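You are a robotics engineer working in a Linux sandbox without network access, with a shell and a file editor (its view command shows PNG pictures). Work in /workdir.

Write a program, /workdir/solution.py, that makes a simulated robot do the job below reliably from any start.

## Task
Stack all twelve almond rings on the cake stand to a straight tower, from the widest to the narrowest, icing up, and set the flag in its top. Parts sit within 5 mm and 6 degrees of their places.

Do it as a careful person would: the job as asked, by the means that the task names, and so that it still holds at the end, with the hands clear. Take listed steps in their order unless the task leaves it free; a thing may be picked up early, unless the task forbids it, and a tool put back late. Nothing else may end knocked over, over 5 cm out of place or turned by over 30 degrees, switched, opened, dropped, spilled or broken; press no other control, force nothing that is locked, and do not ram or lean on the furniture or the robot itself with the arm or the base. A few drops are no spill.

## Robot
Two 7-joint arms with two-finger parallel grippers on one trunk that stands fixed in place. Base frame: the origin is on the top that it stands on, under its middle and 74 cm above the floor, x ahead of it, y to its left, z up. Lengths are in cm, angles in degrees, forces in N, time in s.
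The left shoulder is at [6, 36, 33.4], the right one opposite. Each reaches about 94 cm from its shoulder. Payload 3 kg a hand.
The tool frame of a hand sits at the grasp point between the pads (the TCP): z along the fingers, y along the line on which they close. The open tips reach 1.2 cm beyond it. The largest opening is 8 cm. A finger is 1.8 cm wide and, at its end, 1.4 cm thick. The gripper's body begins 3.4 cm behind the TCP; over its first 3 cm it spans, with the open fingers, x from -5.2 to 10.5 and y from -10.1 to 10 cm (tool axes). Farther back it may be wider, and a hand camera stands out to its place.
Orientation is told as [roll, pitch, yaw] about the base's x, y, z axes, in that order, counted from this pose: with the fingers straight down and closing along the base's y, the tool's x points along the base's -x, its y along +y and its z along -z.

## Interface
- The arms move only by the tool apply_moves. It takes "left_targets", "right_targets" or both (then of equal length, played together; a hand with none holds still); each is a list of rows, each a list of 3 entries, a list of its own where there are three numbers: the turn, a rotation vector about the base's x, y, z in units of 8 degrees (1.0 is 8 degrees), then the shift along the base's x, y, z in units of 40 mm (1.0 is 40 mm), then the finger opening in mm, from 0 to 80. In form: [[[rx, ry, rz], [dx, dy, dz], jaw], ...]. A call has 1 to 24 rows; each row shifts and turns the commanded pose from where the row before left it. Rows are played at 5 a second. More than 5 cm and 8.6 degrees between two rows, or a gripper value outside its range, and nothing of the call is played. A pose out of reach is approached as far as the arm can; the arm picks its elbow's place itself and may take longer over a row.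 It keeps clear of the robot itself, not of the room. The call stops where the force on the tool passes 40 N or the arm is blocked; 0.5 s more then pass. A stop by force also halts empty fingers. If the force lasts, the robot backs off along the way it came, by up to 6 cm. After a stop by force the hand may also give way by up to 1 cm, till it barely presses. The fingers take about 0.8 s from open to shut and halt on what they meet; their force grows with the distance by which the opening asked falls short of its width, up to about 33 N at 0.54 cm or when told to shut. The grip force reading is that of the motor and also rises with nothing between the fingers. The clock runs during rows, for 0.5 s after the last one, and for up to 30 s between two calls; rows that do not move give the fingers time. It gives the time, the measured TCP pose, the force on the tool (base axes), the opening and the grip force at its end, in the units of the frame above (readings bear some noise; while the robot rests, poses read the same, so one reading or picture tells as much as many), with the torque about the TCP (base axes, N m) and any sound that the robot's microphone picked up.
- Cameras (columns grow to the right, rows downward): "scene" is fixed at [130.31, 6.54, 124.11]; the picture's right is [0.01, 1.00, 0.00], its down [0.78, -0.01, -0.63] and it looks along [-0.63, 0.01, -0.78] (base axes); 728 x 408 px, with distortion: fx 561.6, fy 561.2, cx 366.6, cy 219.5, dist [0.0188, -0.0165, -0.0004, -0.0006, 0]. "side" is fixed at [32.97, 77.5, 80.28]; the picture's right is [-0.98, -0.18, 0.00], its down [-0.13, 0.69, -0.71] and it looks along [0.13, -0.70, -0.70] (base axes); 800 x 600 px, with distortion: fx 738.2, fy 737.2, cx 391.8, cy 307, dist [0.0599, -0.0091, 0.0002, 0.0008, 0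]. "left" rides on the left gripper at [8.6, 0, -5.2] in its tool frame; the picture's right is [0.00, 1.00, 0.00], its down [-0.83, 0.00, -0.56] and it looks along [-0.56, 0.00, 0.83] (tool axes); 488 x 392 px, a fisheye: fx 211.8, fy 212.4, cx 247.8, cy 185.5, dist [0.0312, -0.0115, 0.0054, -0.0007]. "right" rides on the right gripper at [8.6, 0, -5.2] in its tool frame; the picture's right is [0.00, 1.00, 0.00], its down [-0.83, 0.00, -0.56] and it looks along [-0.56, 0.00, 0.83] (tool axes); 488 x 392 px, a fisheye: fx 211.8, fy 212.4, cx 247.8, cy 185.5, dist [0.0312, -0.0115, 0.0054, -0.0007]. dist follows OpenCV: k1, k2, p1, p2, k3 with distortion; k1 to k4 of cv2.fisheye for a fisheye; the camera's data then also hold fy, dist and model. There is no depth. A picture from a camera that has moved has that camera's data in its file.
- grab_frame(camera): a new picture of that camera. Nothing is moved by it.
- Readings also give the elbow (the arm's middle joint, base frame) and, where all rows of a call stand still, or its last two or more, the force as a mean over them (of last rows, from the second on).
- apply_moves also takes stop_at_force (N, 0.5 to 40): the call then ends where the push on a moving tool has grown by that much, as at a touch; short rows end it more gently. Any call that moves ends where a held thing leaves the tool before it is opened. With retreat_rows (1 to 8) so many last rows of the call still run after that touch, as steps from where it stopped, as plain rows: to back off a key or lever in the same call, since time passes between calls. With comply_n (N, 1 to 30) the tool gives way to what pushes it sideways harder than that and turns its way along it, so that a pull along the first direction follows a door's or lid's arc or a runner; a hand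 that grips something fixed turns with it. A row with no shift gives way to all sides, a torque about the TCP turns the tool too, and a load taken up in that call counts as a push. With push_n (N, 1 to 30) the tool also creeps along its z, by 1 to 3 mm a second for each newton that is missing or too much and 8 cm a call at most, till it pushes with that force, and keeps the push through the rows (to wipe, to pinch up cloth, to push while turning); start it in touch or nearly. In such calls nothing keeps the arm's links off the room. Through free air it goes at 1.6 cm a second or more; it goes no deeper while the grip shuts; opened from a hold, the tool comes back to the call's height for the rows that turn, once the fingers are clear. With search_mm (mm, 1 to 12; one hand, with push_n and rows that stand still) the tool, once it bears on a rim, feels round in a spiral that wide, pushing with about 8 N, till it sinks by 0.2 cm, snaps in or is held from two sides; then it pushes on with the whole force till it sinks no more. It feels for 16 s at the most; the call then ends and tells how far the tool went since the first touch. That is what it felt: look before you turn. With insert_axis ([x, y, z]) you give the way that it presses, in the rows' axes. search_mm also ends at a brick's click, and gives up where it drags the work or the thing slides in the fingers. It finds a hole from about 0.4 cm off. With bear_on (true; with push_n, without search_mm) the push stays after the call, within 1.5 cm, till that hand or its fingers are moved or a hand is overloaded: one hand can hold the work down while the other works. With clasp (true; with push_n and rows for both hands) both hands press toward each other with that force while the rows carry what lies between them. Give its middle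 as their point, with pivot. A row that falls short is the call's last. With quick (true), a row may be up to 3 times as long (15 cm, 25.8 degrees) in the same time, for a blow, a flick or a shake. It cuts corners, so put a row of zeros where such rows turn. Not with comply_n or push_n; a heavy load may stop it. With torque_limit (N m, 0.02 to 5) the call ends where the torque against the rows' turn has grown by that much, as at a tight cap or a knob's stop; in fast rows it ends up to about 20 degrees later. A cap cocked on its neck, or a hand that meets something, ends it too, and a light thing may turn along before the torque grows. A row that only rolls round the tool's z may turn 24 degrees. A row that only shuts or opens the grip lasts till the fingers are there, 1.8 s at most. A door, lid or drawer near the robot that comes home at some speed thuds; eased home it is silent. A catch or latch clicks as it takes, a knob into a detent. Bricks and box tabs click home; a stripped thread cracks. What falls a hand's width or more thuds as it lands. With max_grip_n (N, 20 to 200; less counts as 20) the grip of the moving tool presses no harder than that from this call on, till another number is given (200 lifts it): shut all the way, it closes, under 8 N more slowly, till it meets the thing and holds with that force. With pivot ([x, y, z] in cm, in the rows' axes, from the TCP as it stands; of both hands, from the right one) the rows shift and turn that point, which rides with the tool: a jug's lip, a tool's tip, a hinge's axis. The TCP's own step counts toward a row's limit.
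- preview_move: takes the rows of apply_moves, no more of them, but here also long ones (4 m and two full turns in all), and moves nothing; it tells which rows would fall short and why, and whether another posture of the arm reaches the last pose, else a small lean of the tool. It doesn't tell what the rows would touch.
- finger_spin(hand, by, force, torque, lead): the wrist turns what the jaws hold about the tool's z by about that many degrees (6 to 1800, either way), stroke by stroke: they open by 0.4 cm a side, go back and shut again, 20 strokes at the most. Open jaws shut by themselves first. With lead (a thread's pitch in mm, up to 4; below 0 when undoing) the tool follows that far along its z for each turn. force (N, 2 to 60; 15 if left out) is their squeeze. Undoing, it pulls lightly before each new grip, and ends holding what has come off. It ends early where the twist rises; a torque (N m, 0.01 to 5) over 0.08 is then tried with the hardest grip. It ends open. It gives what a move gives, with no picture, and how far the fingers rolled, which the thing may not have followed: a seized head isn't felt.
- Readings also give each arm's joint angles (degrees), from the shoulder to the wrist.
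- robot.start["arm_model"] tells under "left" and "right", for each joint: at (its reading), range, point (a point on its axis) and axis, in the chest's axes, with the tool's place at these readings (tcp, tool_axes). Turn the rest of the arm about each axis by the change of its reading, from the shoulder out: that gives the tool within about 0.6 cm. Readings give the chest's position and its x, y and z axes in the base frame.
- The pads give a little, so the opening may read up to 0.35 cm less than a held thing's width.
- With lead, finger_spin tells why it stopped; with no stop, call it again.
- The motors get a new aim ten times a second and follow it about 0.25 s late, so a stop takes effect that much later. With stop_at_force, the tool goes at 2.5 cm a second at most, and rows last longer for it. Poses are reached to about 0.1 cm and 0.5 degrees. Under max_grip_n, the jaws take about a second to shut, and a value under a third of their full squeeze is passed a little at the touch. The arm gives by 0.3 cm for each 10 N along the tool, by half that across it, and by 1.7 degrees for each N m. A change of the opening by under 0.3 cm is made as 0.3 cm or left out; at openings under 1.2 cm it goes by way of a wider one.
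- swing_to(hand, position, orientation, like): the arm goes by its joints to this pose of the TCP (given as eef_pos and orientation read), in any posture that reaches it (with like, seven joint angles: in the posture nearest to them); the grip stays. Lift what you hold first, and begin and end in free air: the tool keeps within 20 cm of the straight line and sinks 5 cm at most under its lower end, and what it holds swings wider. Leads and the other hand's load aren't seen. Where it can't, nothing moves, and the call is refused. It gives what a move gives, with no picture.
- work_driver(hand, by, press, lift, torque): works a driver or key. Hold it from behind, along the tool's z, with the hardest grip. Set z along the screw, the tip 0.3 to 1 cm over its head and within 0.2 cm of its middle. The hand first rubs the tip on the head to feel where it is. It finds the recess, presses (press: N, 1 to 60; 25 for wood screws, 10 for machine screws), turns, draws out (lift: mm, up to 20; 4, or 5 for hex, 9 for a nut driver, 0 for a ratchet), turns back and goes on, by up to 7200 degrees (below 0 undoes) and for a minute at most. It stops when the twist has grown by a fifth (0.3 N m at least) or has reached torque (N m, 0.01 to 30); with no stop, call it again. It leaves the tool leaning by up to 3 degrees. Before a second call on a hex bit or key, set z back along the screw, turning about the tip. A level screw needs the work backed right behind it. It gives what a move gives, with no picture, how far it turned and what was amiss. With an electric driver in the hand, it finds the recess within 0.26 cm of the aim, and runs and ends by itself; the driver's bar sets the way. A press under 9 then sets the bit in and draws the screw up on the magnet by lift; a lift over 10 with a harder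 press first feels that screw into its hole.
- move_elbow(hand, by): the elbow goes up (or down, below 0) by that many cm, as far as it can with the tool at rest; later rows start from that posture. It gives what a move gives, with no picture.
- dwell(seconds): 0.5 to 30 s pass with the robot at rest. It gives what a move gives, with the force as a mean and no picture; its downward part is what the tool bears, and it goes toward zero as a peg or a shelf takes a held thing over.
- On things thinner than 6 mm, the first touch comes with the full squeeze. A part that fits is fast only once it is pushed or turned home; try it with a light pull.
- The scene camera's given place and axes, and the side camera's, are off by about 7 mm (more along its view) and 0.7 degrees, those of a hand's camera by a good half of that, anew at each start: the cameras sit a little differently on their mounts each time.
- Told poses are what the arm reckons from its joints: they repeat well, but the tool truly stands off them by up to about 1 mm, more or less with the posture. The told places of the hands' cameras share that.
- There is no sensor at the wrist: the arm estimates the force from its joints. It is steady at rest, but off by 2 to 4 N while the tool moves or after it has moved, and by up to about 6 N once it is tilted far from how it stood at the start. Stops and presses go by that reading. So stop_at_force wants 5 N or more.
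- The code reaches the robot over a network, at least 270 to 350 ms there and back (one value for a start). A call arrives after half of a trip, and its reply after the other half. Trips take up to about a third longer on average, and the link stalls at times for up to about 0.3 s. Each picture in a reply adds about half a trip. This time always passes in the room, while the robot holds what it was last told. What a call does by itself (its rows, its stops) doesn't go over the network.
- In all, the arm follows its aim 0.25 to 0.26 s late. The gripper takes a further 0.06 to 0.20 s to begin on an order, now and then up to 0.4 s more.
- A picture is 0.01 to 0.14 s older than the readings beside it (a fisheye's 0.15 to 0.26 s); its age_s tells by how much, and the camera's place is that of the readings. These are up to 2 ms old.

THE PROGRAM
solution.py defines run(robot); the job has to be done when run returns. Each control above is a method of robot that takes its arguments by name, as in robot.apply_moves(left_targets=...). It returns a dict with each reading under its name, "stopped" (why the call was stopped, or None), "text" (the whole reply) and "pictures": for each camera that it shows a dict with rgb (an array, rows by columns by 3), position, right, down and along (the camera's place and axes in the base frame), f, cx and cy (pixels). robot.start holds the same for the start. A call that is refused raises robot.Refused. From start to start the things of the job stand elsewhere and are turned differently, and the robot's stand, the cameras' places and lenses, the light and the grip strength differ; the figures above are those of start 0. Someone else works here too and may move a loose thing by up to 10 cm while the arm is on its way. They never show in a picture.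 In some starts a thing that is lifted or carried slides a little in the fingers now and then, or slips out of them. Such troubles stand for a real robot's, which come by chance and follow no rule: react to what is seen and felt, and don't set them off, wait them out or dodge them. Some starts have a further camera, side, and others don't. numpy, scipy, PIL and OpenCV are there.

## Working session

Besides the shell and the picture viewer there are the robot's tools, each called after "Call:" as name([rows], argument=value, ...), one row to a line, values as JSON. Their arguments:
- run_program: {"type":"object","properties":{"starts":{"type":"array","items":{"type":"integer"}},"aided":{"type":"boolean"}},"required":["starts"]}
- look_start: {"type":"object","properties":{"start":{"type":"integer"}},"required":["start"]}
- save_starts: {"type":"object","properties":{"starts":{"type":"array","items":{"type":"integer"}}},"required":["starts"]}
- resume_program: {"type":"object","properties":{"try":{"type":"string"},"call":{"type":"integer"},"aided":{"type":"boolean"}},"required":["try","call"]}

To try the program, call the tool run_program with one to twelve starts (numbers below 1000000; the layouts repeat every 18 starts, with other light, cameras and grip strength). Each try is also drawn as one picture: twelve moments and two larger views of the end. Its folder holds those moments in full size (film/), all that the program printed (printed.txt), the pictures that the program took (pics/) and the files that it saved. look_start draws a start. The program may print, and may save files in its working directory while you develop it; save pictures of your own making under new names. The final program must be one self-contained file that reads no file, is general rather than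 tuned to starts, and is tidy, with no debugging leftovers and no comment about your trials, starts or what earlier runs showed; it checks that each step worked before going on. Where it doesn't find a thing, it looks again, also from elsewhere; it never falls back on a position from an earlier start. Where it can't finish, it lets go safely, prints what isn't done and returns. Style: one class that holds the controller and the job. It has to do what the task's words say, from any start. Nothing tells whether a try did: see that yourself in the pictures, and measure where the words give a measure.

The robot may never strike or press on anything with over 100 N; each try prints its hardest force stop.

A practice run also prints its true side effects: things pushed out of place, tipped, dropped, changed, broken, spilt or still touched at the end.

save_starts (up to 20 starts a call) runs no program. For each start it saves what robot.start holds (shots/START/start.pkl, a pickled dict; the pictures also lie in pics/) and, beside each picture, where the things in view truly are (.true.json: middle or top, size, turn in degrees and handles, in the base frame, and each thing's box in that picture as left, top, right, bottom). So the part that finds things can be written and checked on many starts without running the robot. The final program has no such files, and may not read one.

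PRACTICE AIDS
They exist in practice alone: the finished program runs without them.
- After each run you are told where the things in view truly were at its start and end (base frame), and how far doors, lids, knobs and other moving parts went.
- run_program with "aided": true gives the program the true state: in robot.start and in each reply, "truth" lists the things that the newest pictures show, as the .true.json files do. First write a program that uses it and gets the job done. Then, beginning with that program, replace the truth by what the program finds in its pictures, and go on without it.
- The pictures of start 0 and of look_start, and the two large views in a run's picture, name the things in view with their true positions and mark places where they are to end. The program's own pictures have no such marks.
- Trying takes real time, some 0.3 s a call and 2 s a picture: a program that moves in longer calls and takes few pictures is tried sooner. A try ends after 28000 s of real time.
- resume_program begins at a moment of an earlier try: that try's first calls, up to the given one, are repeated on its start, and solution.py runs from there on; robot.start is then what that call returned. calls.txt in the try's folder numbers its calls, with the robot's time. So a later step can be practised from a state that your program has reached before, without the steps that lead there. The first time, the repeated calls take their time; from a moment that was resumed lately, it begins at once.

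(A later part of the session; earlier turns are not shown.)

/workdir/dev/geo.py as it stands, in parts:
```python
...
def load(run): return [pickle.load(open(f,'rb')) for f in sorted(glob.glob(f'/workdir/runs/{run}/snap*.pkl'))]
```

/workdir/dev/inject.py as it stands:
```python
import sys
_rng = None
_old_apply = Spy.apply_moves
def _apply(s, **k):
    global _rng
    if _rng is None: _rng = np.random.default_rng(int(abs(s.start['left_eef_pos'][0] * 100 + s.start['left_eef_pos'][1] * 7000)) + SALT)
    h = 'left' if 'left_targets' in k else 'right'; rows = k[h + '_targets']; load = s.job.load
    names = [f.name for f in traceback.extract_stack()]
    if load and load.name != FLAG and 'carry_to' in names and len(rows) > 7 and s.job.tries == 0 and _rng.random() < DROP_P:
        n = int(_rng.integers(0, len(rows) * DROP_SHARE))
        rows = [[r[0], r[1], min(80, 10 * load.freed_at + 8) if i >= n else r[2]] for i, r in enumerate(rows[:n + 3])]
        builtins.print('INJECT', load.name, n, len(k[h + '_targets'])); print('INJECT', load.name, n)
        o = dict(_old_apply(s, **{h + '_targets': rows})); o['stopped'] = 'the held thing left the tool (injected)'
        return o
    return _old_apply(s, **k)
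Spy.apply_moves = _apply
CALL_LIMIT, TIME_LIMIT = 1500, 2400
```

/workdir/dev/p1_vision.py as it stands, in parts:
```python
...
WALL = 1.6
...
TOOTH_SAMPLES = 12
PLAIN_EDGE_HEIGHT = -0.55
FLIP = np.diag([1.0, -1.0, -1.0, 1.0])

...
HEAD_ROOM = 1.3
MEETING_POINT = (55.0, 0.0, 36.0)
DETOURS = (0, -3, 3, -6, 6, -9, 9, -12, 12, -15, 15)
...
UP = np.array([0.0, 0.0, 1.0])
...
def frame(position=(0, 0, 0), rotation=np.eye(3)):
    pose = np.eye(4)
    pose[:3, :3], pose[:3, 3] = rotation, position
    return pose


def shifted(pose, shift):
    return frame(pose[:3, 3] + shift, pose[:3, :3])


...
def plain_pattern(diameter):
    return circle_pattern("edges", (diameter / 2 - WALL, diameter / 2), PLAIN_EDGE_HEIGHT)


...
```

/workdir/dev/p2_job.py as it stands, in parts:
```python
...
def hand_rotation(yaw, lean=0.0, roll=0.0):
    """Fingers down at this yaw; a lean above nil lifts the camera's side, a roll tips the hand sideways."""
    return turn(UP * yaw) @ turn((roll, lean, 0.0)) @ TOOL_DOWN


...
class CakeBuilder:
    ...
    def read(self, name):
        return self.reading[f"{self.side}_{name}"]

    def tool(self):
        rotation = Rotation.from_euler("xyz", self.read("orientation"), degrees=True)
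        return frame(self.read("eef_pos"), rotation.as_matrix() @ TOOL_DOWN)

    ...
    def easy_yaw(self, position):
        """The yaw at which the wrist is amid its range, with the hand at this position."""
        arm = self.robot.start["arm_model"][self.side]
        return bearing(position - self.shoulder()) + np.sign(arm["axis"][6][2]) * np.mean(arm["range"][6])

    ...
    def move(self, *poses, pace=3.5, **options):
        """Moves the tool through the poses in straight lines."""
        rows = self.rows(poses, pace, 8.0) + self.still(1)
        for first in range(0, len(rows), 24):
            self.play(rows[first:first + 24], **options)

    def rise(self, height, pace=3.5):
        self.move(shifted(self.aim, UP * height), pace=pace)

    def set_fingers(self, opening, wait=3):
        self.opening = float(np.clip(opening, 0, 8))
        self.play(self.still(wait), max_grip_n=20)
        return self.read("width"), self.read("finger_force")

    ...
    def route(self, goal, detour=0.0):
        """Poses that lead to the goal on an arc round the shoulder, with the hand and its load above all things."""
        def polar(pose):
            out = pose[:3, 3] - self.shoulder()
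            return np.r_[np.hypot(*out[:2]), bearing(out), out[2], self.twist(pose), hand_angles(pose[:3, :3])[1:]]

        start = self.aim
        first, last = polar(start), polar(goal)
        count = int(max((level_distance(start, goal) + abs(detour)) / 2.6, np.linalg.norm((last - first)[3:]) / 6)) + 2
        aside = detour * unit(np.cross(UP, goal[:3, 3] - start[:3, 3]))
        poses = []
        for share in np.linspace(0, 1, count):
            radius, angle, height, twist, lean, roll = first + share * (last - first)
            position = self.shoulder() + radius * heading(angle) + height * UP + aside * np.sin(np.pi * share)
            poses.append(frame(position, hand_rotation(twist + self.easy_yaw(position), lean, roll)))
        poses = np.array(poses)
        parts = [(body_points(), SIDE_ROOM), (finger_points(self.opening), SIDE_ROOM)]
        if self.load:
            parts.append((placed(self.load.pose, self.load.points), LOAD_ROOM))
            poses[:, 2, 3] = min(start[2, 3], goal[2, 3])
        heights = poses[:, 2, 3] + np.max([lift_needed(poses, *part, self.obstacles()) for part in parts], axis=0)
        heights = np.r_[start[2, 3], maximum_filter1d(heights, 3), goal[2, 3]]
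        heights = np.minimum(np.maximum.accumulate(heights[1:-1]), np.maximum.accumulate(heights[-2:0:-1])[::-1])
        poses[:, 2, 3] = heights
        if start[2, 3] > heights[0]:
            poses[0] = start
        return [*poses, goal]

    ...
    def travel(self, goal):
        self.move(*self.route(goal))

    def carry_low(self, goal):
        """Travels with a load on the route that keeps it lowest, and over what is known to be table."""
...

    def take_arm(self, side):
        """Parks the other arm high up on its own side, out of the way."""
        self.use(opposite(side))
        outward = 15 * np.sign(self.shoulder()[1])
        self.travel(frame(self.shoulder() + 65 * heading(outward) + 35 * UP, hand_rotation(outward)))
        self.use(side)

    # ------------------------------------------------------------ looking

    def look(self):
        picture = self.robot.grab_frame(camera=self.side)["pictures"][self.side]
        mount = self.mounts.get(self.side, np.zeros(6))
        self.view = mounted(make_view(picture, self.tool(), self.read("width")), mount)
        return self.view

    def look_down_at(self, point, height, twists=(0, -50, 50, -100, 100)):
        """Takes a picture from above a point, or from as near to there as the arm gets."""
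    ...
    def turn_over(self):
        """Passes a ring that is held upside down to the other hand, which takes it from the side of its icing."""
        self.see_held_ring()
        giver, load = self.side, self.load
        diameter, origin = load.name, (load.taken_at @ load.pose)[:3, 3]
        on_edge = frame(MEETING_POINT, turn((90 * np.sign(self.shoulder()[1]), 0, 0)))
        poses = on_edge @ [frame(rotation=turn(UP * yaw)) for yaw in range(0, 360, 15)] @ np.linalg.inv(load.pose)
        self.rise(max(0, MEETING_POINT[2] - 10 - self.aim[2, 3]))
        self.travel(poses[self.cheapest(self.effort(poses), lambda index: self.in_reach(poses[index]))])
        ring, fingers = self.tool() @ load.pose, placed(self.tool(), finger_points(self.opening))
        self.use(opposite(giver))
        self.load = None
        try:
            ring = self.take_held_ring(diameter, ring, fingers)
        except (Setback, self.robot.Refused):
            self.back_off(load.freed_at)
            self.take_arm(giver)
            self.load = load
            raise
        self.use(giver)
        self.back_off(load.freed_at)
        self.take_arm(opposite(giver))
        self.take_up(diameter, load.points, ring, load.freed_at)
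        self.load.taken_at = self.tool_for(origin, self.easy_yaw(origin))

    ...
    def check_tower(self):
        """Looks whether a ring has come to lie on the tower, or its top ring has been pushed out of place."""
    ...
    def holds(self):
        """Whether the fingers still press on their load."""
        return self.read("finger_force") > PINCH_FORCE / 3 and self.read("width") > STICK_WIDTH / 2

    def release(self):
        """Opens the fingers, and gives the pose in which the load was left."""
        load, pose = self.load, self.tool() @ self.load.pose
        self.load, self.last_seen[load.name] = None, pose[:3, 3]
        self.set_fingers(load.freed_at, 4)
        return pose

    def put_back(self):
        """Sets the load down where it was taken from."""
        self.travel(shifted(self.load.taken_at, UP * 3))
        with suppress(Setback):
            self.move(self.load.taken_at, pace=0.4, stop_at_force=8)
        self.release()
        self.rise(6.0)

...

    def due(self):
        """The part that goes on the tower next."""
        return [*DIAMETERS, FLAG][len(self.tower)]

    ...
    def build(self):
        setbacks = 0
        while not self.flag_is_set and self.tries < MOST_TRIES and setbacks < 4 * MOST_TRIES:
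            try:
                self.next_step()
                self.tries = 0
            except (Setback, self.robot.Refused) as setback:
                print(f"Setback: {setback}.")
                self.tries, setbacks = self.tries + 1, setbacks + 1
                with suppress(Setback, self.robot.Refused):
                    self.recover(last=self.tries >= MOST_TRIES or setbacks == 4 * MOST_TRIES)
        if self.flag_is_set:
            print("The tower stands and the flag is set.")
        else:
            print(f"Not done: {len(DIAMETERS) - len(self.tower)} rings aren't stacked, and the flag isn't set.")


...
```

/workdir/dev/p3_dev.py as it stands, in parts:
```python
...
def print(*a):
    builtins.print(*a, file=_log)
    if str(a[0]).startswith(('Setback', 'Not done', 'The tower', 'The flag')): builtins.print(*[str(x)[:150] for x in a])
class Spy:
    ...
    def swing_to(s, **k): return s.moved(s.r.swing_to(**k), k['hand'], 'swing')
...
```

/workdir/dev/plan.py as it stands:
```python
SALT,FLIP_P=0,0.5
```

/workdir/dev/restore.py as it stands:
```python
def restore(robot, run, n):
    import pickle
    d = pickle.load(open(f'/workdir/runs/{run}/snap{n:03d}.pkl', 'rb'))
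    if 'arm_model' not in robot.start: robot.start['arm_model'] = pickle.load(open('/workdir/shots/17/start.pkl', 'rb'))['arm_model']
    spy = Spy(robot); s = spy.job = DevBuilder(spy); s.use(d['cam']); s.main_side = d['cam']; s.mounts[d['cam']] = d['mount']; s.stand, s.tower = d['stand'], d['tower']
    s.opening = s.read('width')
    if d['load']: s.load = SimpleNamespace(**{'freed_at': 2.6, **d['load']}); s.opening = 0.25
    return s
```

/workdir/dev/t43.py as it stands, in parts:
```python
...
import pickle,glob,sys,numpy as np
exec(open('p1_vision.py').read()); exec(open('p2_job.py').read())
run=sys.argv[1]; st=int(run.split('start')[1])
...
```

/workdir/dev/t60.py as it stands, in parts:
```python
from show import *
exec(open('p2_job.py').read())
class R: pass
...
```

```bash
cd /workdir/dev; python3 - <<'E'
s=open('p1_vision.py').read()
def rep(old,new,cnt=1):
    global s
    assert s.count(old)==cnt,(old,s.count(old))
    s=s.replace(old,new)
rep('(diameter / 2 - WALL, diameter / 2), PLAIN_EDGE_HEIGHT','(diameter / 2 - WALL, diameter / 2 - PLAIN_EDGE_INSET), PLAIN_EDGE_HEIGHT')
rep('''PLAIN_EDGE_HEIGHT = -0.55
''','''PLAIN_EDGE_INSET = 0.1
PLAIN_EDGE_HEIGHT = -0.55
''')
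rep('MEETING_POINT = (55.0, 0.0, 36.0)','MEETING_POINT = np.array([55.0, 0.0, 36.0])')
open('p1_vision.py','w').write(s)
s=open('p2_job.py').read()
rep('''        self.rise(max(0, MEETING_POINT[2] - 10 - self.aim[2, 3]))
''','''        self.carry_low(frame(MEETING_POINT, hand_rotation(self.easy_yaw(MEETING_POINT))))
''')
rep('''    # ------------------------------------------------------------ looking
''','''    def unwind(self):
        """Swings the arm back into its first posture if its shoulder has wound round so far that it lacks reach."""
        usual = self.robot.start[f"{self.side}_joint angles"]
        if abs(self.read("joint angles")[0] - usual[0]) > 90:
            self.rise(MEETING_POINT[2] - self.aim[2, 3])
            self.reading = self.robot.swing_to(hand=self.side, position=list(MEETING_POINT), like=list(usual),
                                               orientation=[0.0, 0.0, float(self.easy_yaw(MEETING_POINT))])
            self.aim = self.tool()

    # ------------------------------------------------------------ looking
''')
old=s[s.index('    def put_back(self):'):s.index('    def due(self):')]
rep(old,'''    def set_down(self):
        """Lowers the load to the height that it was taken from, or till it touches something, and lets go."""
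        with suppress(Setback):
            self.move(shifted(self.aim, UP * (self.load.taken_at[2, 3] - self.aim[2, 3])), pace=0.4, stop_at_force=8)
        self.release()
        self.rise(6.0)

    def put_back(self):
        self.travel(shifted(self.load.taken_at, UP * 3))
        self.set_down()

    def recover(self, last):
        """Gets clear after a setback. A load that is still held gets a second try before it is put back."""
        if self.load and not self.holds():
            self.release()
        if self.load is None:
            self.set_fingers(max(self.opening, self.read("width") + 0.5))
        with suppress(Setback):
            self.rise(2.0 if self.load else 6.0, pace=2)
        if self.load and (last or self.tries % 2 == 0):
            self.put_back()
        if self.load is None and self.stand is not None and not last:
            self.loose.pop(self.due(), None)
            if self.tries > 1:
                self.unwind()
            self.check_tower()

''')
rep('''        if self.flag_is_set:
            print("The tower stands''','''        if self.load:
            with suppress(Setback, self.robot.Refused):
                self.set_down()
        if self.flag_is_set:
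            print("The tower stands''')
open('p2_job.py','w').write(s)
E
cat > e31.py <<'E'
def run(robot):
    s = restore(robot, '074_start70', 88)
    robot.start['left_joint angles'] = [10.3, 9.3, 5.2, 105.9, -0.9, 64.9, 15.9]
    s.opening = 2.4
    builtins.print(s.read('eef_pos'), s.read('joint angles'))
    s.unwind()
    builtins.print(s.reading['text'][:300], s.read('eef_pos'), s.read('orientation'), s.read('joint angles'))
E
python3 - <<'E'
import pickle; d=pickle.load(open('/workdir/runs/074_start70/snap088.pkl','rb')); print(d['cam'],d['tag'])
E
sed -i "s/'074_start70', 88/'074_start70', 89/" e31.py
cat p1_vision.py p2_job.py p3_dev.py restore.py e31.py > ../solution.py
```

```text
right ['next_step', 'place_ring', 'place_ring']
```

Call:
resume_program(try="074_start70", call=584, aided=true)

```text
start 70: the program ran to its end; ended at 995 s after 0 calls; force stops 0; side effects: none; picture: runs/075_start70/film.png
truly, at the start (base frame, cm): china cake stand middle [39.6, 8.4, 1.7], turned 44.0 degrees; almond ring middle [8.9, -16.5, 1.1], turned 52.0 degrees; almond ring middle [61.9, 34.9, 1.1], turned 88.0 degrees; almond ring middle [28.7, -13.5, 1.1], turned 126.0 degrees; almond ring middle [64.7, 15.4, 1.1], turned 162.0 degrees; almond ring middle [74.5, 26.5, 1.1], turned -161.0 degrees; almond ring middle [17.2, -3.2, 1.1], turned -123.0 degrees; almond ring middle [51.4, 25.1, 1.1], turned -87.0 degrees; almond ring middle [19.9, -27.5, 1.1], turned -49.0 degrees; almond ring middle [8.9, -16.5, 1.1], turned -12.0 degrees; almond ring middle [61.9, 34.9, 1.1], turned 24.0 degrees; almond ring middle [28.7, -13.5, 1.1], turned 62.0 degrees; almond ring middle [64.7, 15.4, 1.1], turned 98.0 degrees; marzipan top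 with flag middle [55.6, 16.7, 4.2], turned 61.0 degrees; almond ring tray middle [62.7, 25.0, 0.7], turned 51.0 degrees
truly, at the end (base frame, cm): china cake stand middle [39.6, 8.4, 1.7], turned 44.0 degrees; almond ring middle [39.6, 8.4, 4.1], turned 94.0 degrees; almond ring middle [39.6, 8.4, 5.4], turned 51.0 degrees; almond ring middle [39.7, 8.3, 6.7], turned 150.0 degrees; almond ring middle [39.4, 8.3, 8.0], turned 128.0 degrees; almond ring middle [39.5, 8.3, 9.3], turned 133.0 degrees; almond ring middle [39.5, 8.3, 10.6], turned -105.0 degrees; almond ring middle [39.4, 8.4, 11.9], turned -118.0 degrees; almond ring middle [19.9, -27.5, 1.1], turned -49.0 degrees; almond ring middle [8.5, -16.6, 1.1], turned -11.0 degrees; almond ring middle [62.0, 34.4, 1.1], turned 24.0 degrees; almond ring middle [28.6, -12.8, 1.1], turned 63.0 degrees; almond ring middle [64.2, 14.9, 1.1], turned 98.0 degrees; marzipan top with flag middle [55.6, 16.8, 4.2], turned 61.0 degrees; almond ring sheet middle [18.3, -15.1, 0.4], turned 52.0 degrees; almond ring tray middle [62.7, 25.0, 0.7], turned 51.0 degrees
truly, parts that move: pink cake box left front ear turns from 90 (shut) to 0 (open) degrees: -0 at the start, -0 to -0 on the way, -0 at the end; pink cake box front wall turns from 90 (shut) to 0 (open) degrees: 0 at the start, 0 to 0 on the way, 0 at the end
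[40.09, 2.11, 21.66] [10.3, 9.3, 5.2, 105.9, -0.9, 64.9, 15.9]
clock: 994.5
left_eef_pos: [40.09, 2.11, 21.66]
left_orientation: [0.3, 20.2, -84.4]
left_force: [0.8, 0.5, 0.2]
left_ft_torque: [-0.06, 0.02, 0.12]
left_width: 2.88
left_finger_force: 0.1
left_joint angles: [154.5, -28.6, -100.7, 124.5, -38.9, 75.1, -8.7]
left_elbow: [24.29, 35.79, 60.4]
right_eef_ [40.09, 2.11, 21.66] [0.3, 20.2, -84.4] [10.3, 9.3, 5.2, 105.9, -0.9, 64.9, 15.9]
```

```bash
cd /workdir/dev; sed -i "s/^    robot.start\['left_joint/    s.reading = dict(s.reading); robot.start['left_joint/" e31.py; cat p1_vision.py p2_job.py p3_dev.py restore.py e31.py > ../solution.py
```

```text
(no output)
```

Call:
resume_program(try="074_start70", call=584, aided=true)

```text
start 70: the program ran to its end; ended at 1002 s after 2 calls; force stops 0; side effects: none; picture: runs/076_start70/film.png
truly, at the start (base frame, cm): china cake stand middle [39.6, 8.4, 1.7], turned 44.0 degrees; almond ring middle [8.9, -16.5, 1.1], turned 52.0 degrees; almond ring middle [61.9, 34.9, 1.1], turned 88.0 degrees; almond ring middle [28.7, -13.5, 1.1], turned 126.0 degrees; almond ring middle [64.7, 15.4, 1.1], turned 162.0 degrees; almond ring middle [74.5, 26.5, 1.1], turned -161.0 degrees; almond ring middle [17.2, -3.2, 1.1], turned -123.0 degrees; almond ring middle [51.4, 25.1, 1.1], turned -87.0 degrees; almond ring middle [19.9, -27.5, 1.1], turned -49.0 degrees; almond ring middle [8.9, -16.5, 1.1], turned -12.0 degrees; almond ring middle [61.9, 34.9, 1.1], turned 24.0 degrees; almond ring middle [28.7, -13.5, 1.1], turned 62.0 degrees; almond ring middle [64.7, 15.4, 1.1], turned 98.0 degrees; marzipan top with flag middle [55.6, 16.7, 4.2], turned 61.0 degrees; almond ring tray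 middle [62.7, 25.0, 0.7], turned 51.0 degrees
truly, at the end (base frame, cm): china cake stand middle [39.6, 8.4, 1.7], turned 44.0 degrees; almond ring middle [39.6, 8.4, 4.1], turned 94.0 degrees; almond ring middle [39.6, 8.4, 5.4], turned 51.0 degrees; almond ring middle [39.7, 8.3, 6.7], turned 150.0 degrees; almond ring middle [39.4, 8.3, 8.0], turned 128.0 degrees; almond ring middle [39.5, 8.3, 9.3], turned 133.0 degrees; almond ring middle [39.5, 8.3, 10.6], turned -105.0 degrees; almond ring middle [39.4, 8.4, 11.9], turned -118.0 degrees; almond ring middle [19.9, -27.5, 1.1], turned -49.0 degrees; almond ring middle [8.5, -16.6, 1.1], turned -11.0 degrees; almond ring middle [62.0, 34.4, 1.1], turned 24.0 degrees; almond ring middle [28.6, -12.8, 1.1], turned 63.0 degrees; almond ring middle [64.2, 14.9, 1.1], turned 98.0 degrees; marzipan top with flag middle [55.6, 16.8, 4.2], turned 61.0 degrees; almond ring tray middle [62.7, 25.0, 0.7], turned 51.0 degrees
[40.09, 2.11, 21.66] [154.5, -28.6, -100.7, 124.5, -38.9, 75.1, -8.7]
clock: 1001.5
left_eef_pos: [54.98, 0.0, 35.98]
left_orientation: [0.2, 0.2, -81.3]
left_force: [-1.0, -0.6, -0.6]
left_ft_torque: [0.3, -0.23, 0.03]
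left_width: 2.37
left_finger_force: 0.1
left_joint angles: [-7.0, 13.3, 47.4, 102.2, -10.8, 69.1, -37.7]
left_elbow: [19.4, 31.49, 62.91]
right_eef_po [54.98, 0.0, 35.98] [0.2, 0.2, -81.3] [-7.0, 13.3, 47.4, 102.2, -10.8, 69.1, -37.7]
```

```bash
cd /workdir/dev; sed -e 's/n = int(_rng.integers(0, len(rows) \* DROP_SHARE))/n = max(0, len(rows) - int(_rng.integers(2, 7)))/' -e "s/load.name != FLAG and/load.name != FLAG and load.name < 9.5 and/" inject.py > inject2.py; echo "SALT,DROP_P,DROP_SHARE=1,0.4,0.85" > plan.py; cat p1_vision.py p2_job.py p3_dev.py plan.py inject2.py > ../solution.py
```

```text
(no output)
```

Call:
run_program(starts=[72,73,74,75], aided=true)

```text
start 72: the program ran to its end; ended at 546 s after 347 calls; force stops 0; side effects: none; picture: runs/077_start72/film.png
truly, at the start (base frame, cm): china cake stand middle [38.6, 6.0, 1.7], turned 133.0 degrees; almond ring middle [12.3, -18.0, 1.1], turned 49.0 degrees; almond ring middle [58.7, 38.1, 1.1], turned 86.0 degrees; almond ring middle [32.2, -16.2, 1.1], turned 123.0 degrees; almond ring middle [60.7, 18.5, 1.1], turned 160.0 degrees; almond ring middle [70.9, 29.3, 1.1], turned -163.0 degrees; almond ring middle [21.4, -5.2, 1.1], turned -126.0 degrees; almond ring middle [47.8, 28.7, 1.1], turned -89.0 degrees; almond ring middle [22.6, -29.6, 1.1], turned -52.0 degrees; almond ring middle [12.3, -18.0, 1.1], turned -15.0 degrees; almond ring middle [58.7, 38.1, 1.1], turned 22.0 degrees; almond ring middle [32.2, -16.2, 1.1], turned 59.0 degrees; almond ring middle [60.7, 18.5, 1.1], turned 96.0 degrees; marzipan top with flag middle [51.7, 20.2, 4.2], turned 59.0 degrees; almond ring tray middle [59.1, 28.2, 0.7], turned 49.0 degrees; almond ring sheet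 middle [21.8, -17.2, 0.4], turned 49.0 degrees
truly, at the end (base frame, cm): china cake stand middle [38.6, 6.0, 1.7], turned 133.0 degrees; almond ring middle [38.6, 5.9, 4.1], turned 100.0 degrees; almond ring middle [38.6, 6.0, 5.4], turned 45.0 degrees; almond ring middle [38.6, 6.0, 6.7], turned 139.0 degrees; almond ring middle [38.6, 6.0, 8.0], turned 139.0 degrees; almond ring middle [38.6, 6.0, 9.3], turned 154.0 degrees; almond ring middle [38.6, 6.0, 10.6], turned -108.0 degrees; almond ring middle [38.5, 5.9, 11.9], turned -114.0 degrees; almond ring middle [38.5, 5.9, 13.2], turned -4.0 degrees; almond ring middle [38.5, 6.0, 14.5], turned 83.0 degrees; almond ring middle [38.1, 18.7, 0.7], turned 11.0 degrees; almond ring middle [32.6, -16.4, 1.1], turned 59.0 degrees; almond ring middle [60.4, 18.2, 1.1], turned 95.0 degrees; marzipan top with flag middle [51.7, 20.2, 4.2], turned 59.0 degrees; almond ring sheet middle [21.8, -17.2, 0.4], turned 49.0 degrees; almond ring tray middle [59.1, 28.2, 0.7], turned 49.0 degrees
INJECT 9.2 16 18
Setback: the move was cut short (the held thing left the tool (injected)).
INJECT 7.6 18 21
Setback: the move was cut short (the held thing left the tool (injected)).
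Setback: the move was cut short (stopped in row 4 (left hand): the held thing left the tool; the commanded pose is now the measured one).
INJECT 6.8 21 24
Setback: the move was cut short (the held thing left the tool (injected)).
Setback: too few looks at the stand agree to check the camera.
Setback: the arm didn't reach its aim.
Setback: the arm didn't reach its aim.
Setback: the arm didn't reach its aim.
Setback: the arm didn't reach its aim.
Setback: the arm didn't reach its aim.
Setback: the arm didn't reach its aim.
Not done: 3 rings aren't stacked, and the flag isn't set.

start 73: the program ran to its end; ended at 555 s after 362 calls; force stops 0; side effects: none; picture: runs/077_start73/film.png
truly, at the start (base frame, cm): china cake stand middle [37.1, 6.7, 1.7], turned 45.0 degrees; almond ring middle [9.5, -14.3, 1.1], turned 46.0 degrees; almond ring middle [59.5, 33.8, 1.1], turned 79.0 degrees; almond ring middle [29.4, -13.6, 1.1], turned 120.0 degrees; almond ring middle [59.2, 14.1, 1.1], turned 153.0 degrees; almond ring middle [70.6, 23.5, 1.1], turned -170.0 degrees; almond ring middle [19.2, -2.0, 1.1], turned -129.0 degrees; almond ring middle [47.6, 25.8, 1.1], turned -96.0 degrees; almond ring middle [19.2, -26.5, 1.1], turned -55.0 degrees; almond ring middle [9.5, -14.3, 1.1], turned -18.0 degrees; almond ring middle [59.5, 33.8, 1.1], turned 15.0 degrees; almond ring middle [29.4, -13.6, 1.1], turned 56.0 degrees; almond ring middle [59.2, 14.1, 1.1], turned 89.0 degrees; marzipan top with flag middle [50.4, 16.9, 4.2], turned 52.0 degrees; almond ring tray middle [58.7, 23.9, 0.7], turned 42.0 degrees; almond ring sheet middle [19.0, -14.0, 0.4], turned 46.0 degrees
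truly, at the end (base frame, cm): china cake stand middle [37.1, 6.7, 1.7], turned 45.0 degrees; almond ring middle [37.1, 6.7, 4.1], turned 101.0 degrees; almond ring middle [37.1, 6.8, 5.4], turned -8.0 degrees; almond ring middle [37.1, 6.7, 6.7], turned 144.0 degrees; almond ring middle [37.1, 6.7, 8.0], turned 129.0 degrees; almond ring middle [37.1, 6.7, 9.3], turned 149.0 degrees; almond ring middle [37.2, 6.9, 10.6], turned -88.0 degrees; almond ring middle [39.5, 8.3, 11.9], turned -131.0 degrees; almond ring middle [37.1, 6.7, 13.1], turned -100.0 degrees; almond ring middle [37.1, 6.6, 14.4], turned 27.0 degrees; almond ring middle [37.3, 6.7, 15.7], turned -10.0 degrees; almond ring middle [26.0, 1.0, 1.4], turned 158.0 degrees; almond ring middle [58.7, 13.7, 1.1], turned 87.0 degrees; marzipan top with flag middle [50.4, 16.9, 4.2], turned 52.0 degrees; almond ring sheet middle [19.0, -14.0, 0.4], turned 46.0 degrees; almond ring tray middle [58.7, 23.9, 0.7], turned 42.0 degrees
truly, parts that move: pink cake box front wall turns from 90 (shut) to 0 (open) degrees: 0 at the start, 0 to 0 on the way, 0 at the end
INJECT 8.4 18 22
Setback: the move was cut short (the held thing left the tool (injected)).
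INJECT 6.8 19 22
Setback: the move was cut short (the held thing left the tool (injected)).
INJECT 6.0 9 14
Setback: the move was cut short (the held thing left the tool (injected)).
Setback: too few looks at the stand agree to check the camera.
Setback: the arm didn't reach its aim.
Setback: the arm didn't reach its aim.
Setback: the arm didn't reach its aim.
Setback: the arm didn't reach its aim.
Setback: the arm didn't reach its aim.
Setback: the arm didn't reach its aim.
Not done: 2 rings aren't stacked, and the flag isn't set.

start 74: the program ran to its end; ended at 1541 s after 325 calls; force stops 0; side effects: ringcake ring4 broken; ringcake ring5 broken; ringcake ring6 broken; picture: runs/077_start74/film.png
truly, at the start (base frame, cm): china cake stand middle [37.8, 6.5, 1.7], turned 43.0 degrees; almond ring middle [10.4, -18.1, 1.1], turned 52.0 degrees; almond ring middle [61.8, 35.0, 1.1], turned 79.0 degrees; almond ring middle [30.2, -15.4, 1.1], turned 126.0 degrees; almond ring middle [61.4, 15.4, 1.1], turned 153.0 degrees; almond ring middle [72.9, 24.8, 1.1], turned -170.0 degrees; almond ring middle [18.9, -4.9, 1.1], turned -123.0 degrees; almond ring middle [49.9, 27.0, 1.1], turned -96.0 degrees; almond ring middle [21.3, -29.2, 1.1], turned -49.0 degrees; almond ring middle [10.4, -18.1, 1.1], turned -12.0 degrees; almond ring middle [61.8, 35.0, 1.1], turned 15.0 degrees; almond ring middle [30.2, -15.4, 1.1], turned 62.0 degrees; almond ring middle [61.4, 15.4, 1.1], turned 89.0 degrees; marzipan top with flag middle [52.7, 18.1, 4.2], turned 52.0 degrees; almond ring tray middle [61.0, 25.2, 0.7], turned 42.0 degrees; almond ring sheet middle [19.8, -16.9, 0.4], turned 52.0 degrees
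truly, at the end (base frame, cm): china cake stand middle [37.8, 6.5, 1.7], turned 43.0 degrees; almond ring middle [37.9, 6.5, 4.1], turned 80.0 degrees; almond ring middle [37.9, 6.3, 5.4], turned 7.0 degrees; almond ring middle [37.9, 6.4, 6.7], turned 138.0 degrees; almond ring middle [37.9, 6.4, 8.0], turned 134.0 degrees; almond ring middle [1294.0, 63.6, -6073.3], turned 155.0 degrees; almond ring middle [1364.7, -7.1, -6073.3], turned -97.0 degrees; almond ring middle [1435.3, -77.3, -6073.6], turned -135.0 degrees; almond ring middle [21.3, -29.2, 1.1], turned -49.0 degrees; almond ring middle [10.1, -18.4, 1.1], turned -13.0 degrees; almond ring middle [61.8, 34.5, 1.1], turned 15.0 degrees; almond ring middle [30.6, -15.5, 1.1], turned 62.0 degrees; almond ring middle [61.1, 15.0, 1.1], turned 90.0 degrees; marzipan top with flag middle [52.7, 18.1, 4.2], turned 52.0 degrees; almond ring tray middle [61.0, 25.2, 0.7], turned 42.0 degrees
INJECT 9.2 13 18
Setback: the move was cut short (the held thing left the tool (injected)).
Setback: the search for the 9.2 cm ring found nothing.
HARNESS LIMIT

start 75: the program ran to its end; ended at 1622 s after 421 calls; force stops 0; side effects: none; picture: runs/077_start75/film.png
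truly, at the start (base frame, cm): china cake stand middle [37.1, 6.7, 1.7], turned 45.0 degrees; almond ring middle [9.3, -14.8, 1.1], turned 48.0 degrees; almond ring middle [60.9, 35.9, 1.1], turned 75.0 degrees; almond ring middle [29.2, -13.4, 1.1], turned 122.0 degrees; almond ring middle [59.1, 16.3, 1.1], turned 149.0 degrees; almond ring middle [71.1, 24.9, 1.1], turned -174.0 degrees; almond ring middle [18.6, -2.2, 1.1], turned -127.0 degrees; almond ring middle [48.4, 28.8, 1.1], turned -100.0 degrees; almond ring middle [19.4, -24.9, 1.1], turned 165.0 degrees; almond ring middle [9.3, -14.8, 1.1], turned -16.0 degrees; almond ring middle [60.9, 35.9, 1.1], turned 11.0 degrees; almond ring middle [29.2, -13.4, 1.1], turned 58.0 degrees; almond ring middle [59.1, 16.3, 1.1], turned 85.0 degrees; marzipan top with flag middle [50.5, 19.7, 4.2], turned 48.0 degrees; almond ring tray middle [59.3, 26.1, 0.7], turned 38.0 degrees
truly, at the end (base frame, cm): china cake stand middle [37.1, 6.7, 1.7], turned 45.0 degrees; almond ring middle [37.1, 6.7, 4.1], turned 100.0 degrees; almond ring middle [37.1, 6.8, 5.4], turned 37.0 degrees; almond ring middle [37.1, 6.7, 6.7], turned 136.0 degrees; almond ring middle [37.1, 6.8, 8.0], turned 134.0 degrees; almond ring middle [37.1, 6.7, 9.3], turned 145.0 degrees; almond ring middle [37.1, 6.8, 10.6], turned -69.0 degrees; almond ring middle [37.1, 6.7, 11.9], turned -129.0 degrees; almond ring middle [37.1, 6.6, 13.2], turned 177.0 degrees; almond ring middle [37.1, 6.7, 14.5], turned 3.0 degrees; almond ring middle [37.9, 15.2, 6.9], turned -11.0 degrees; almond ring middle [29.9, -13.4, 1.1], turned 58.0 degrees; almond ring middle [58.8, 16.1, 1.1], turned 85.0 degrees; marzipan top with flag middle [50.5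, 19.7, 4.2], turned 48.0 degrees; almond ring sheet middle [18.8, -14.2, 0.4], turned 48.0 degrees
INJECT 7.6 16 21
Setback: the move was cut short (the held thing left the tool (injected)).
INJECT 6.8 19 24
Setback: the move was cut short (the held thing left the tool (injected)).
Setback: the search for the 6.8 cm ring found nothing.
HARNESS LIMIT
```

```bash
cd /workdir; sed -n '/INJECT 6.8/,$p' runs/077_start72/log.txt | cut -c1-230 | sed 's/np.float64//' | head -48; echo =====; sed -n '/INJECT 8.4/,$p' runs/077_start73/log.txt | grep -v "mv#" | cut -c1-170 | sed 's/np.float64//' | head -30
```

```text
INJECT 6.8 21
      TRUE 6.8 [59.0, 38.2, 4.0] -> [38.1, 18.7, 0.7] tilt 180 yaw 11.0
      mv#297 t471 24 [38.64, 5.8, 18.06] [-0.4, -0.9, -75.2] w 7.99 0.1 F [-0.8, -0.6, -0.3] q [-27, -8, 71, 148, 15, 36, -44] pv 2
Setback: the move was cut short (the held thing left the tool (injected)).
      mv#298 t473 4 [38.65, 5.82, 18.03] [-0.4, -0.9, -75.2] w 7.62 0.0 F [-0.8, -0.5, -0.3] q [-27, -8, 71, 148, 15, 36, -43] pv 0
      mv#299 t475 3 [38.64, 5.82, 18.02] [-0.4, -0.9, -75.2] w 7.99 0.0 F [-0.8, -0.5, -0.3] q [-27, -8, 71, 148, 15, 36, -43] pv 0
      mv#300 t476 5 [38.66, 5.83, 24.02] [-0.4, -0.9, -75.2] w 7.99 0.0 F [-0.4, -0.7, -0.4] q [-17, -20, 60, 144, 24, 48, -51] pv 0
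      mv#302 t479 7 [38.8, -0.37, 24.28] [-0.2, 20.2, -87.9] w 7.99 0.1 F [-0.8, 0.5, -0.5] q [-57, -19, 105, 124, 6, 67, -44] pv 1
      snap 77 ['check_tower', 'look_down_at']
    check_tower find_ring 0.55 (array([38.8 ,  5.69, 13.99]), (19.9))
    check_tower find_ring 0.98 (array([38.5 ,  5.94, 14.28]), (0.6))
    check_tower find_ring 0.61 (array([38.54,  6.02, 16.37]), (21.6))
The 7.6 cm ring is 0.19 cm and 0.6 degrees off its place.
== ring 6.8
      mv#305 t485 4 [38.78, -0.45, 23.48] [-0.2, 20.1, -87.9] w 7.99 0.1 F [0.2, 0.2, 1.1] q [-58, -20, 106, 124, 7, 66, -44] pv 1
      snap 78 ['search', 'look_down_at']
      seen 6.8(38.0,18.4) 6.0(32.1,-16.4) 5.2(60.4,18.2) | stand [38.6  5.9] | flag (array([50.8, 18.6,  2. ]), 57, 0.79)
      mv#307 t492 24 [68.83, 49.75, 34.99] [0.0, 0.7, 10.8] w 7.99 0.0 F [0.7, 0.0, 1.5] q [-136, -39, 105, 92, 38, 80, -24] pv 0
      mv#308 t493 3 [68.75, 52.87, 35.01] [-0.2, 0.0, 15.2] w 7.99 0.1 F [0.9, 1.2, 0.8] q [-139, -40, 105, 90, 39, 80, -23] pv 0
      mv#310 t499 24 [44.86, 3.01, 26.75] [0.1, 0.0, 161.9] w 2.45 0.1 F [1.1, -0.5, 1.0] q [16, 5, 30, 123, -3, 53, -114] pv 1
      mv#311 t501 4 [40.55, 5.73, 25.69] [0.1, -0.2, 176.9] w 2.45 0.0 F [-0.6, -0.4, 1.4] q [18, 5, 33, 125, -3, 51, -124] pv 0
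      snap 79 ['calibrate', 'calibrate']
    calibrate find_stand 1.0 (array([38.91,  5.78,  3.01]), (0.0))
      mv#314 t505 12 [32.13, 4.51, 25.02] [0.0, 33.9, 141.9] w 2.45 0.0 F [1.0, 0.0, 0.8] q [26, 1, 42, 132, -37, 64, -52] pv 1
      snap 80 ['calibrate', 'calibrate']
    calibrate find_stand 0.82 (array([38.92,  5.52,  3.21]), (0.0))
      pv right hand would fall short: row 3, 4, 5, 6, 7 (row 3: the arm would meet the other arm; short by 2.4 cm and 7.0 degrees; another posture of the arm reaches the last pose)
      mv#318 t513 16 [30.54, 8.1, 23.5] [-20.3, 14.5, 74.3] w 2.45 0.1 F [0.0, 0.1, 1.5] q [128, 12, -62, 126, -13, 60, -3] pv 2
      snap 81 ['calibrate', 'calibrate']
    calibrate find_stand 0.99 (array([38.39,  5.58,  3.03]), (0.0))
      pv right hand would fall short: row 2, 3, 4, 5, 6, 7, 8 (row 2: the arm would meet the other arm; short by 2.1 cm and 8.0 degrees; another posture of the arm reaches the last pose)
      pv right hand would fall short: row 2, 3, 4, 5, 6, 7, 8, 9, 10, 11, 12, 13, 14 (row 2: the arm would meet the other arm; short by 0.6 cm and 6.0 degrees; another posture of the arm reaches the last pose)
Setback: too few looks at the stand agree to check the camera.
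      mv#322 t516 3 [30.53, 8.1, 23.5] [-20.3, 14.5, 74.4] w 2.96 0.1 F [-0.2, 0.0, 1.4] q [128, 12, -62, 126, -13, 60, -4] pv 2
   !! 517.1 None | heard None | clock: 517.1
      mv#323 t517 5 [30.53, 8.1, 23.58] [-20.3, 14.5, 74.3] w 2.96 0.1 F [0.4, 1.0, 0.0] q [128, 12, -62, 126, -13, 60, -3] pv 0
   !! 518.2 None | heard None | clock: 518.2
      mv#324 t518 5 [30.53, 8.1, 23.57] [-20.3, 14.5, 74.3] w 2.96 0.1 F [0.2, 0.8, 0.1] q [128, 12, -62, 126, -13, 60, -3] pv 0
   !! 519.2 None | heard None | clock: 519.2
      mv#325 t519 24 [30.53, 8.1, 23.57] [-20.3, 14.5, 74.3] w 2.96 0.0 F [0.3, 0.8, -0.1] q [128, 12, -62, 126, -13, 60, -3] pv 0
Setback: the arm didn't reach its aim.
      mv#326 t521 3 [30.53, 8.1, 23.57] [-20.3, 14.5, 74.3] w 3.43 0.1 F [0.4, 0.5, -0.1] q [128, 12, -62, 126, -13, 60, -3] pv 0
   !! 521.8 None | heard None | clock: 521.8
      mv#327 t522 5 [30.53, 8.1, 23.57] [-20.3, 14.5, 74.3] w 3.43 0.1 F [0.4, 0.8, 0.1] q [128, 12, -62, 126, -13, 60, -3] pv 0
   !! 522.8 None | heard None | clock: 522.8
      mv#328 t523 5 [30.53, 8.1, 23.57] [-20.3, 14.5, 74.3] w 3.43 0.2 F [0.2, 0.7, 0.0] q [128, 12, -62, 126, -13, 60, -3] pv 0
   !! 523.9 None | heard None | clock: 523.9
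      mv#329 t524 24 [30.53, 8.1, 23.57] [-20.3, 14.5, 74.3] w 3.43 0.1 F [0.4, 0.7, 0.1] q [128, 12, -62, 126, -13, 60, -3] pv 0
=====
INJECT 8.4 18
      TRUE 9.2 [37.1, 6.7, 11.9] -> [39.4, 8.1, 11.8] tilt 0 yaw -129.0
      TRUE 8.4 [18.8, -26.7, 4.0] -> [35.1, 6.3, 12.7] tilt 19 yaw -59.0
Setback: the move was cut short (the held thing left the tool (injected)).
      snap 52 ['check_tower', 'look_down_at']
    check_tower find_ring 0.55 (array([39.33,  8.01, 10.34]), (12.7))
    check_tower find_ring 0.82 (array([39.34,  7.96, 11.76]), (0.7))
    check_tower find_ring 0.97 (array([34.99,  6.1 , 12.64]), (19.1))
The 8.4 cm ring is 2.14 cm and 19.1 degrees off its place.
== ring 8.4
      snap 53 ['pick_ring', 'approach_ring']
      seen 8.4(35.0,6.1) 7.6(9.2,-14.6) 6.8(59.2,33.0) 6.0(29.6,-13.8) 5.2(58.6,13.8) | stand [37.   6.6] | flag (array([49.2, 15.4,  2. ]), 52, 0.79)
      snap 54 ['pick_ring', 'approach_ring']
    approach_ring refit_ring 0.96 (array([35.09,  6.11, 12.63]), (19.6))
      TRUE 9.2 [39.4, 8.1, 11.8] -> [39.4, 8.1, 12.1] tilt 6 yaw -129.0
      TRUE 9.2 [39.4, 8.1, 12.1] -> [39.5, 8.3, 11.9] tilt 2 yaw -131.0
      TRUE 8.4 [35.1, 6.2, 12.6] -> [34.8, 6.2, 12.6] tilt 20 yaw -63.0
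      TRUE 8.4 [34.8, 6.2, 12.6] -> [34.8, 6.2, 15.5] tilt 20 yaw -63.0
      snap 55 ['carry_to', 'see_held_ring']
    see_held_ring follow_ring 0.98 (array([34.76,  6.06, 15.5 ]), (20.3))
      TRUE 8.4 [34.8, 6.2, 15.5] -> [37.2, 6.7, 14.6] tilt 1 yaw -103.0
      snap 56 ['carry_to', 'see_held_ring']
    see_held_ring follow_ring 0.98 (array([37.1 ,  6.54, 14.55]), (0.1))
      TRUE 8.4 [37.2, 6.7, 14.6] -> [37.1, 6.8, 13.7] tilt 0 yaw -100.0
      TRUE 8.4 [37.1, 6.8, 13.7] -> [37.1, 6.8, 13.2] tilt 0 yaw -100.0
      snap 57 ['next_step', 'place_ring']
    place_ring refit_ring 0.99 (array([37.05,  6.56, 13.04]), (2.3))
The 8.4 cm ring is 0.13 cm and 2.3 degrees off its place.
== ring 7.6
      pv left hand would fall short: row 10 (row 10: the arm would meet the robot's body; short by 2.8 cm and 0.0 degrees; another posture of the arm reaches the last pos
```

```bash
cd /workdir; ls runs/077_start72/film; sed -n '/INJECT 6.0/,$p' runs/077_start73/log.txt | cut -c1-230 | sed 's/np.float64//' | sed -n 14,40p; python3 - <<'E'
import pickle
for n in (79,80,81):
    d=pickle.load(open(f'/workdir/runs/077_start72/snap{n:03d}.pkl','rb'))['read']; print({k:v for k,v in d.items() if 'elbow' in k or 'pos' in k})
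E
```

```text
00_0s.png
01_22s.png
02_46s.png
03_78s.png
04_106s.png
05_135s.png
06_173s.png
07_217s.png
08_271s.png
09_362s.png
10_449s.png
11_546s.png
The 6.8 cm ring is 0.17 cm and 1.8 degrees off its place.
== ring 6.0
      mv#315 t486 4 [37.09, 0.36, 24.73] [0.0, 20.1, -88.5] w 7.41 0.1 F [0.5, -1.4, 3.2] q [-47, -16, 97, 127, 4, 67, -42] pv 1
      snap 79 ['search', 'look_down_at']
      seen 6.0(25.7,0.9) 5.2(58.6,13.8) | stand [37.   6.6] | flag (array([49.2, 15.4,  2. ]), 52, 0.79)
      mv#317 t492 24 [68.8, 49.79, 35.03] [-0.1, 0.7, 10.6] w 7.41 0.1 F [-0.5, -0.9, 0.3] q [-136, -39, 105, 92, 38, 80, -24] pv 0
      mv#318 t494 3 [68.82, 52.84, 35.05] [-0.3, 0.2, 15.0] w 7.41 0.0 F [-0.6, -0.7, 0.7] q [-140, -40, 105, 90, 39, 80, -23] pv 0
      mv#320 t500 24 [45.34, 2.65, 28.13] [0.1, 0.1, 156.8] w 2.39 0.0 F [-0.2, -0.3, 0.7] q [11, 4, 34, 122, -3, 55, -110] pv 1
      mv#321 t502 5 [39.0, 6.63, 26.94] [0.0, -0.4, 178.8] w 2.39 0.1 F [-0.3, -0.2, 0.5] q [14, 3, 38, 125, -2, 53, -125] pv 0
      snap 80 ['calibrate', 'calibrate']
    calibrate find_stand 0.77 (array([37.29,  6.81,  3.57]), (0.0))
      mv#324 t506 12 [30.68, 5.08, 26.31] [-0.2, 33.6, 143.7] w 2.39 0.1 F [0.1, -1.2, 1.5] q [19, -2, 50, 132, -35, 64, -55] pv 1
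      snap 81 ['calibrate', 'calibrate']
    calibrate find_stand 0.67 (array([37.16,  6.79,  3.72]), (0.0))
      pv right hand would fall short: row 2, 3, 4, 5, 6, 7 (row 2: the arm would meet the other arm; short by 0.3 cm and 1.0 degrees; another posture of the arm reaches the last pose)
      mv#328 t512 16 [28.91, 8.72, 24.73] [-20.5, 14.6, 76.2] w 2.39 0.1 F [-0.5, -0.7, 0.2] q [44, 5, 26, 125, -27, 65, 6] pv 2
      snap 82 ['calibrate', 'calibrate']
    calibrate find_stand 0.98 (array([37.04,  6.69,  3.67]), (0.0))
      pv right hand would fall short: row 2, 3, 4, 5, 6, 7, 8 (row 2: the arm would meet the other arm; short by 2.1 cm and 8.0 degrees; another posture of the arm reaches the last pose)
      pv right hand would fall short: row 2, 3, 4, 5, 6, 7, 8, 9, 10, 11, 12, 13, 14 (row 2: the arm would meet the other arm; short by 0.6 cm and 6.0 degrees; another posture of the arm reaches the last pose)
Setback: too few looks at the stand agree to check the camera.
      mv#332 t515 3 [28.91, 8.72, 24.73] [-20.5, 14.6, 76.3] w 2.9 0.1 F [-0.4, -0.7, 0.2] q [44, 5, 26, 125, -27, 65, 6] pv 2
   !! 516.3 None | heard None | clock: 516.3
      mv#333 t516 5 [28.9, 8.71, 24.84] [-20.5, 14.6, 76.2] w 2.9 0.0 F [-0.2, -0.8, 0.4] q [44, 5, 26, 125, -27, 66, 6] pv 0
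      pv right hand would fall short: row 2, 3, 4, 5, 6, 7 (row 2: the arm would meet the other arm; short by 1.4 cm and 4.0 degrees; no clear posture reaches the last pose from here; it does with the tool turned by [9.0, 11.0, -4
      pv right hand would fall short: row 2, 3, 4, 5, 6 (row 2: the arm would meet the other arm; short by 2.4 cm and 8.0 degrees; another posture of the arm reaches the last pose)
      pv right hand would fall short: row 2, 3, 4, 5, 6, 7, 8, 9, 10, 11, 12, 13 (row 2: the arm would meet the other arm; short by 1.2 cm and 7.0 degrees; another posture of the arm reaches the last pose)
{'left_eef_pos': [68.77, 52.85, 35.0], 'left_elbow': [27.91, 27.72, 56.21], 'right_eef_pos': [40.55, 5.73, 25.69], 'right_elbow': [13.81, -28.81, 64.29], 'chest position': [0.02, -0.0, 33.4]}
{'left_eef_pos': [68.77, 52.85, 34.99], 'left_elbow': [27.91, 27.72, 56.21], 'right_eef_pos': [32.13, 4.51, 25.02], 'right_elbow': [9.59, -28.1, 64.89], 'chest position': [0.02, -0.0, 33.4]}
{'left_eef_pos': [68.76, 52.85, 34.99], 'left_elbow': [27.91, 27.72, 56.21], 'right_eef_pos': [30.54, 8.1, 23.5], 'right_elbow': [5.21, -23.2, 63.5], 'chest position': [0.02, -0.0, 33.4]}
```

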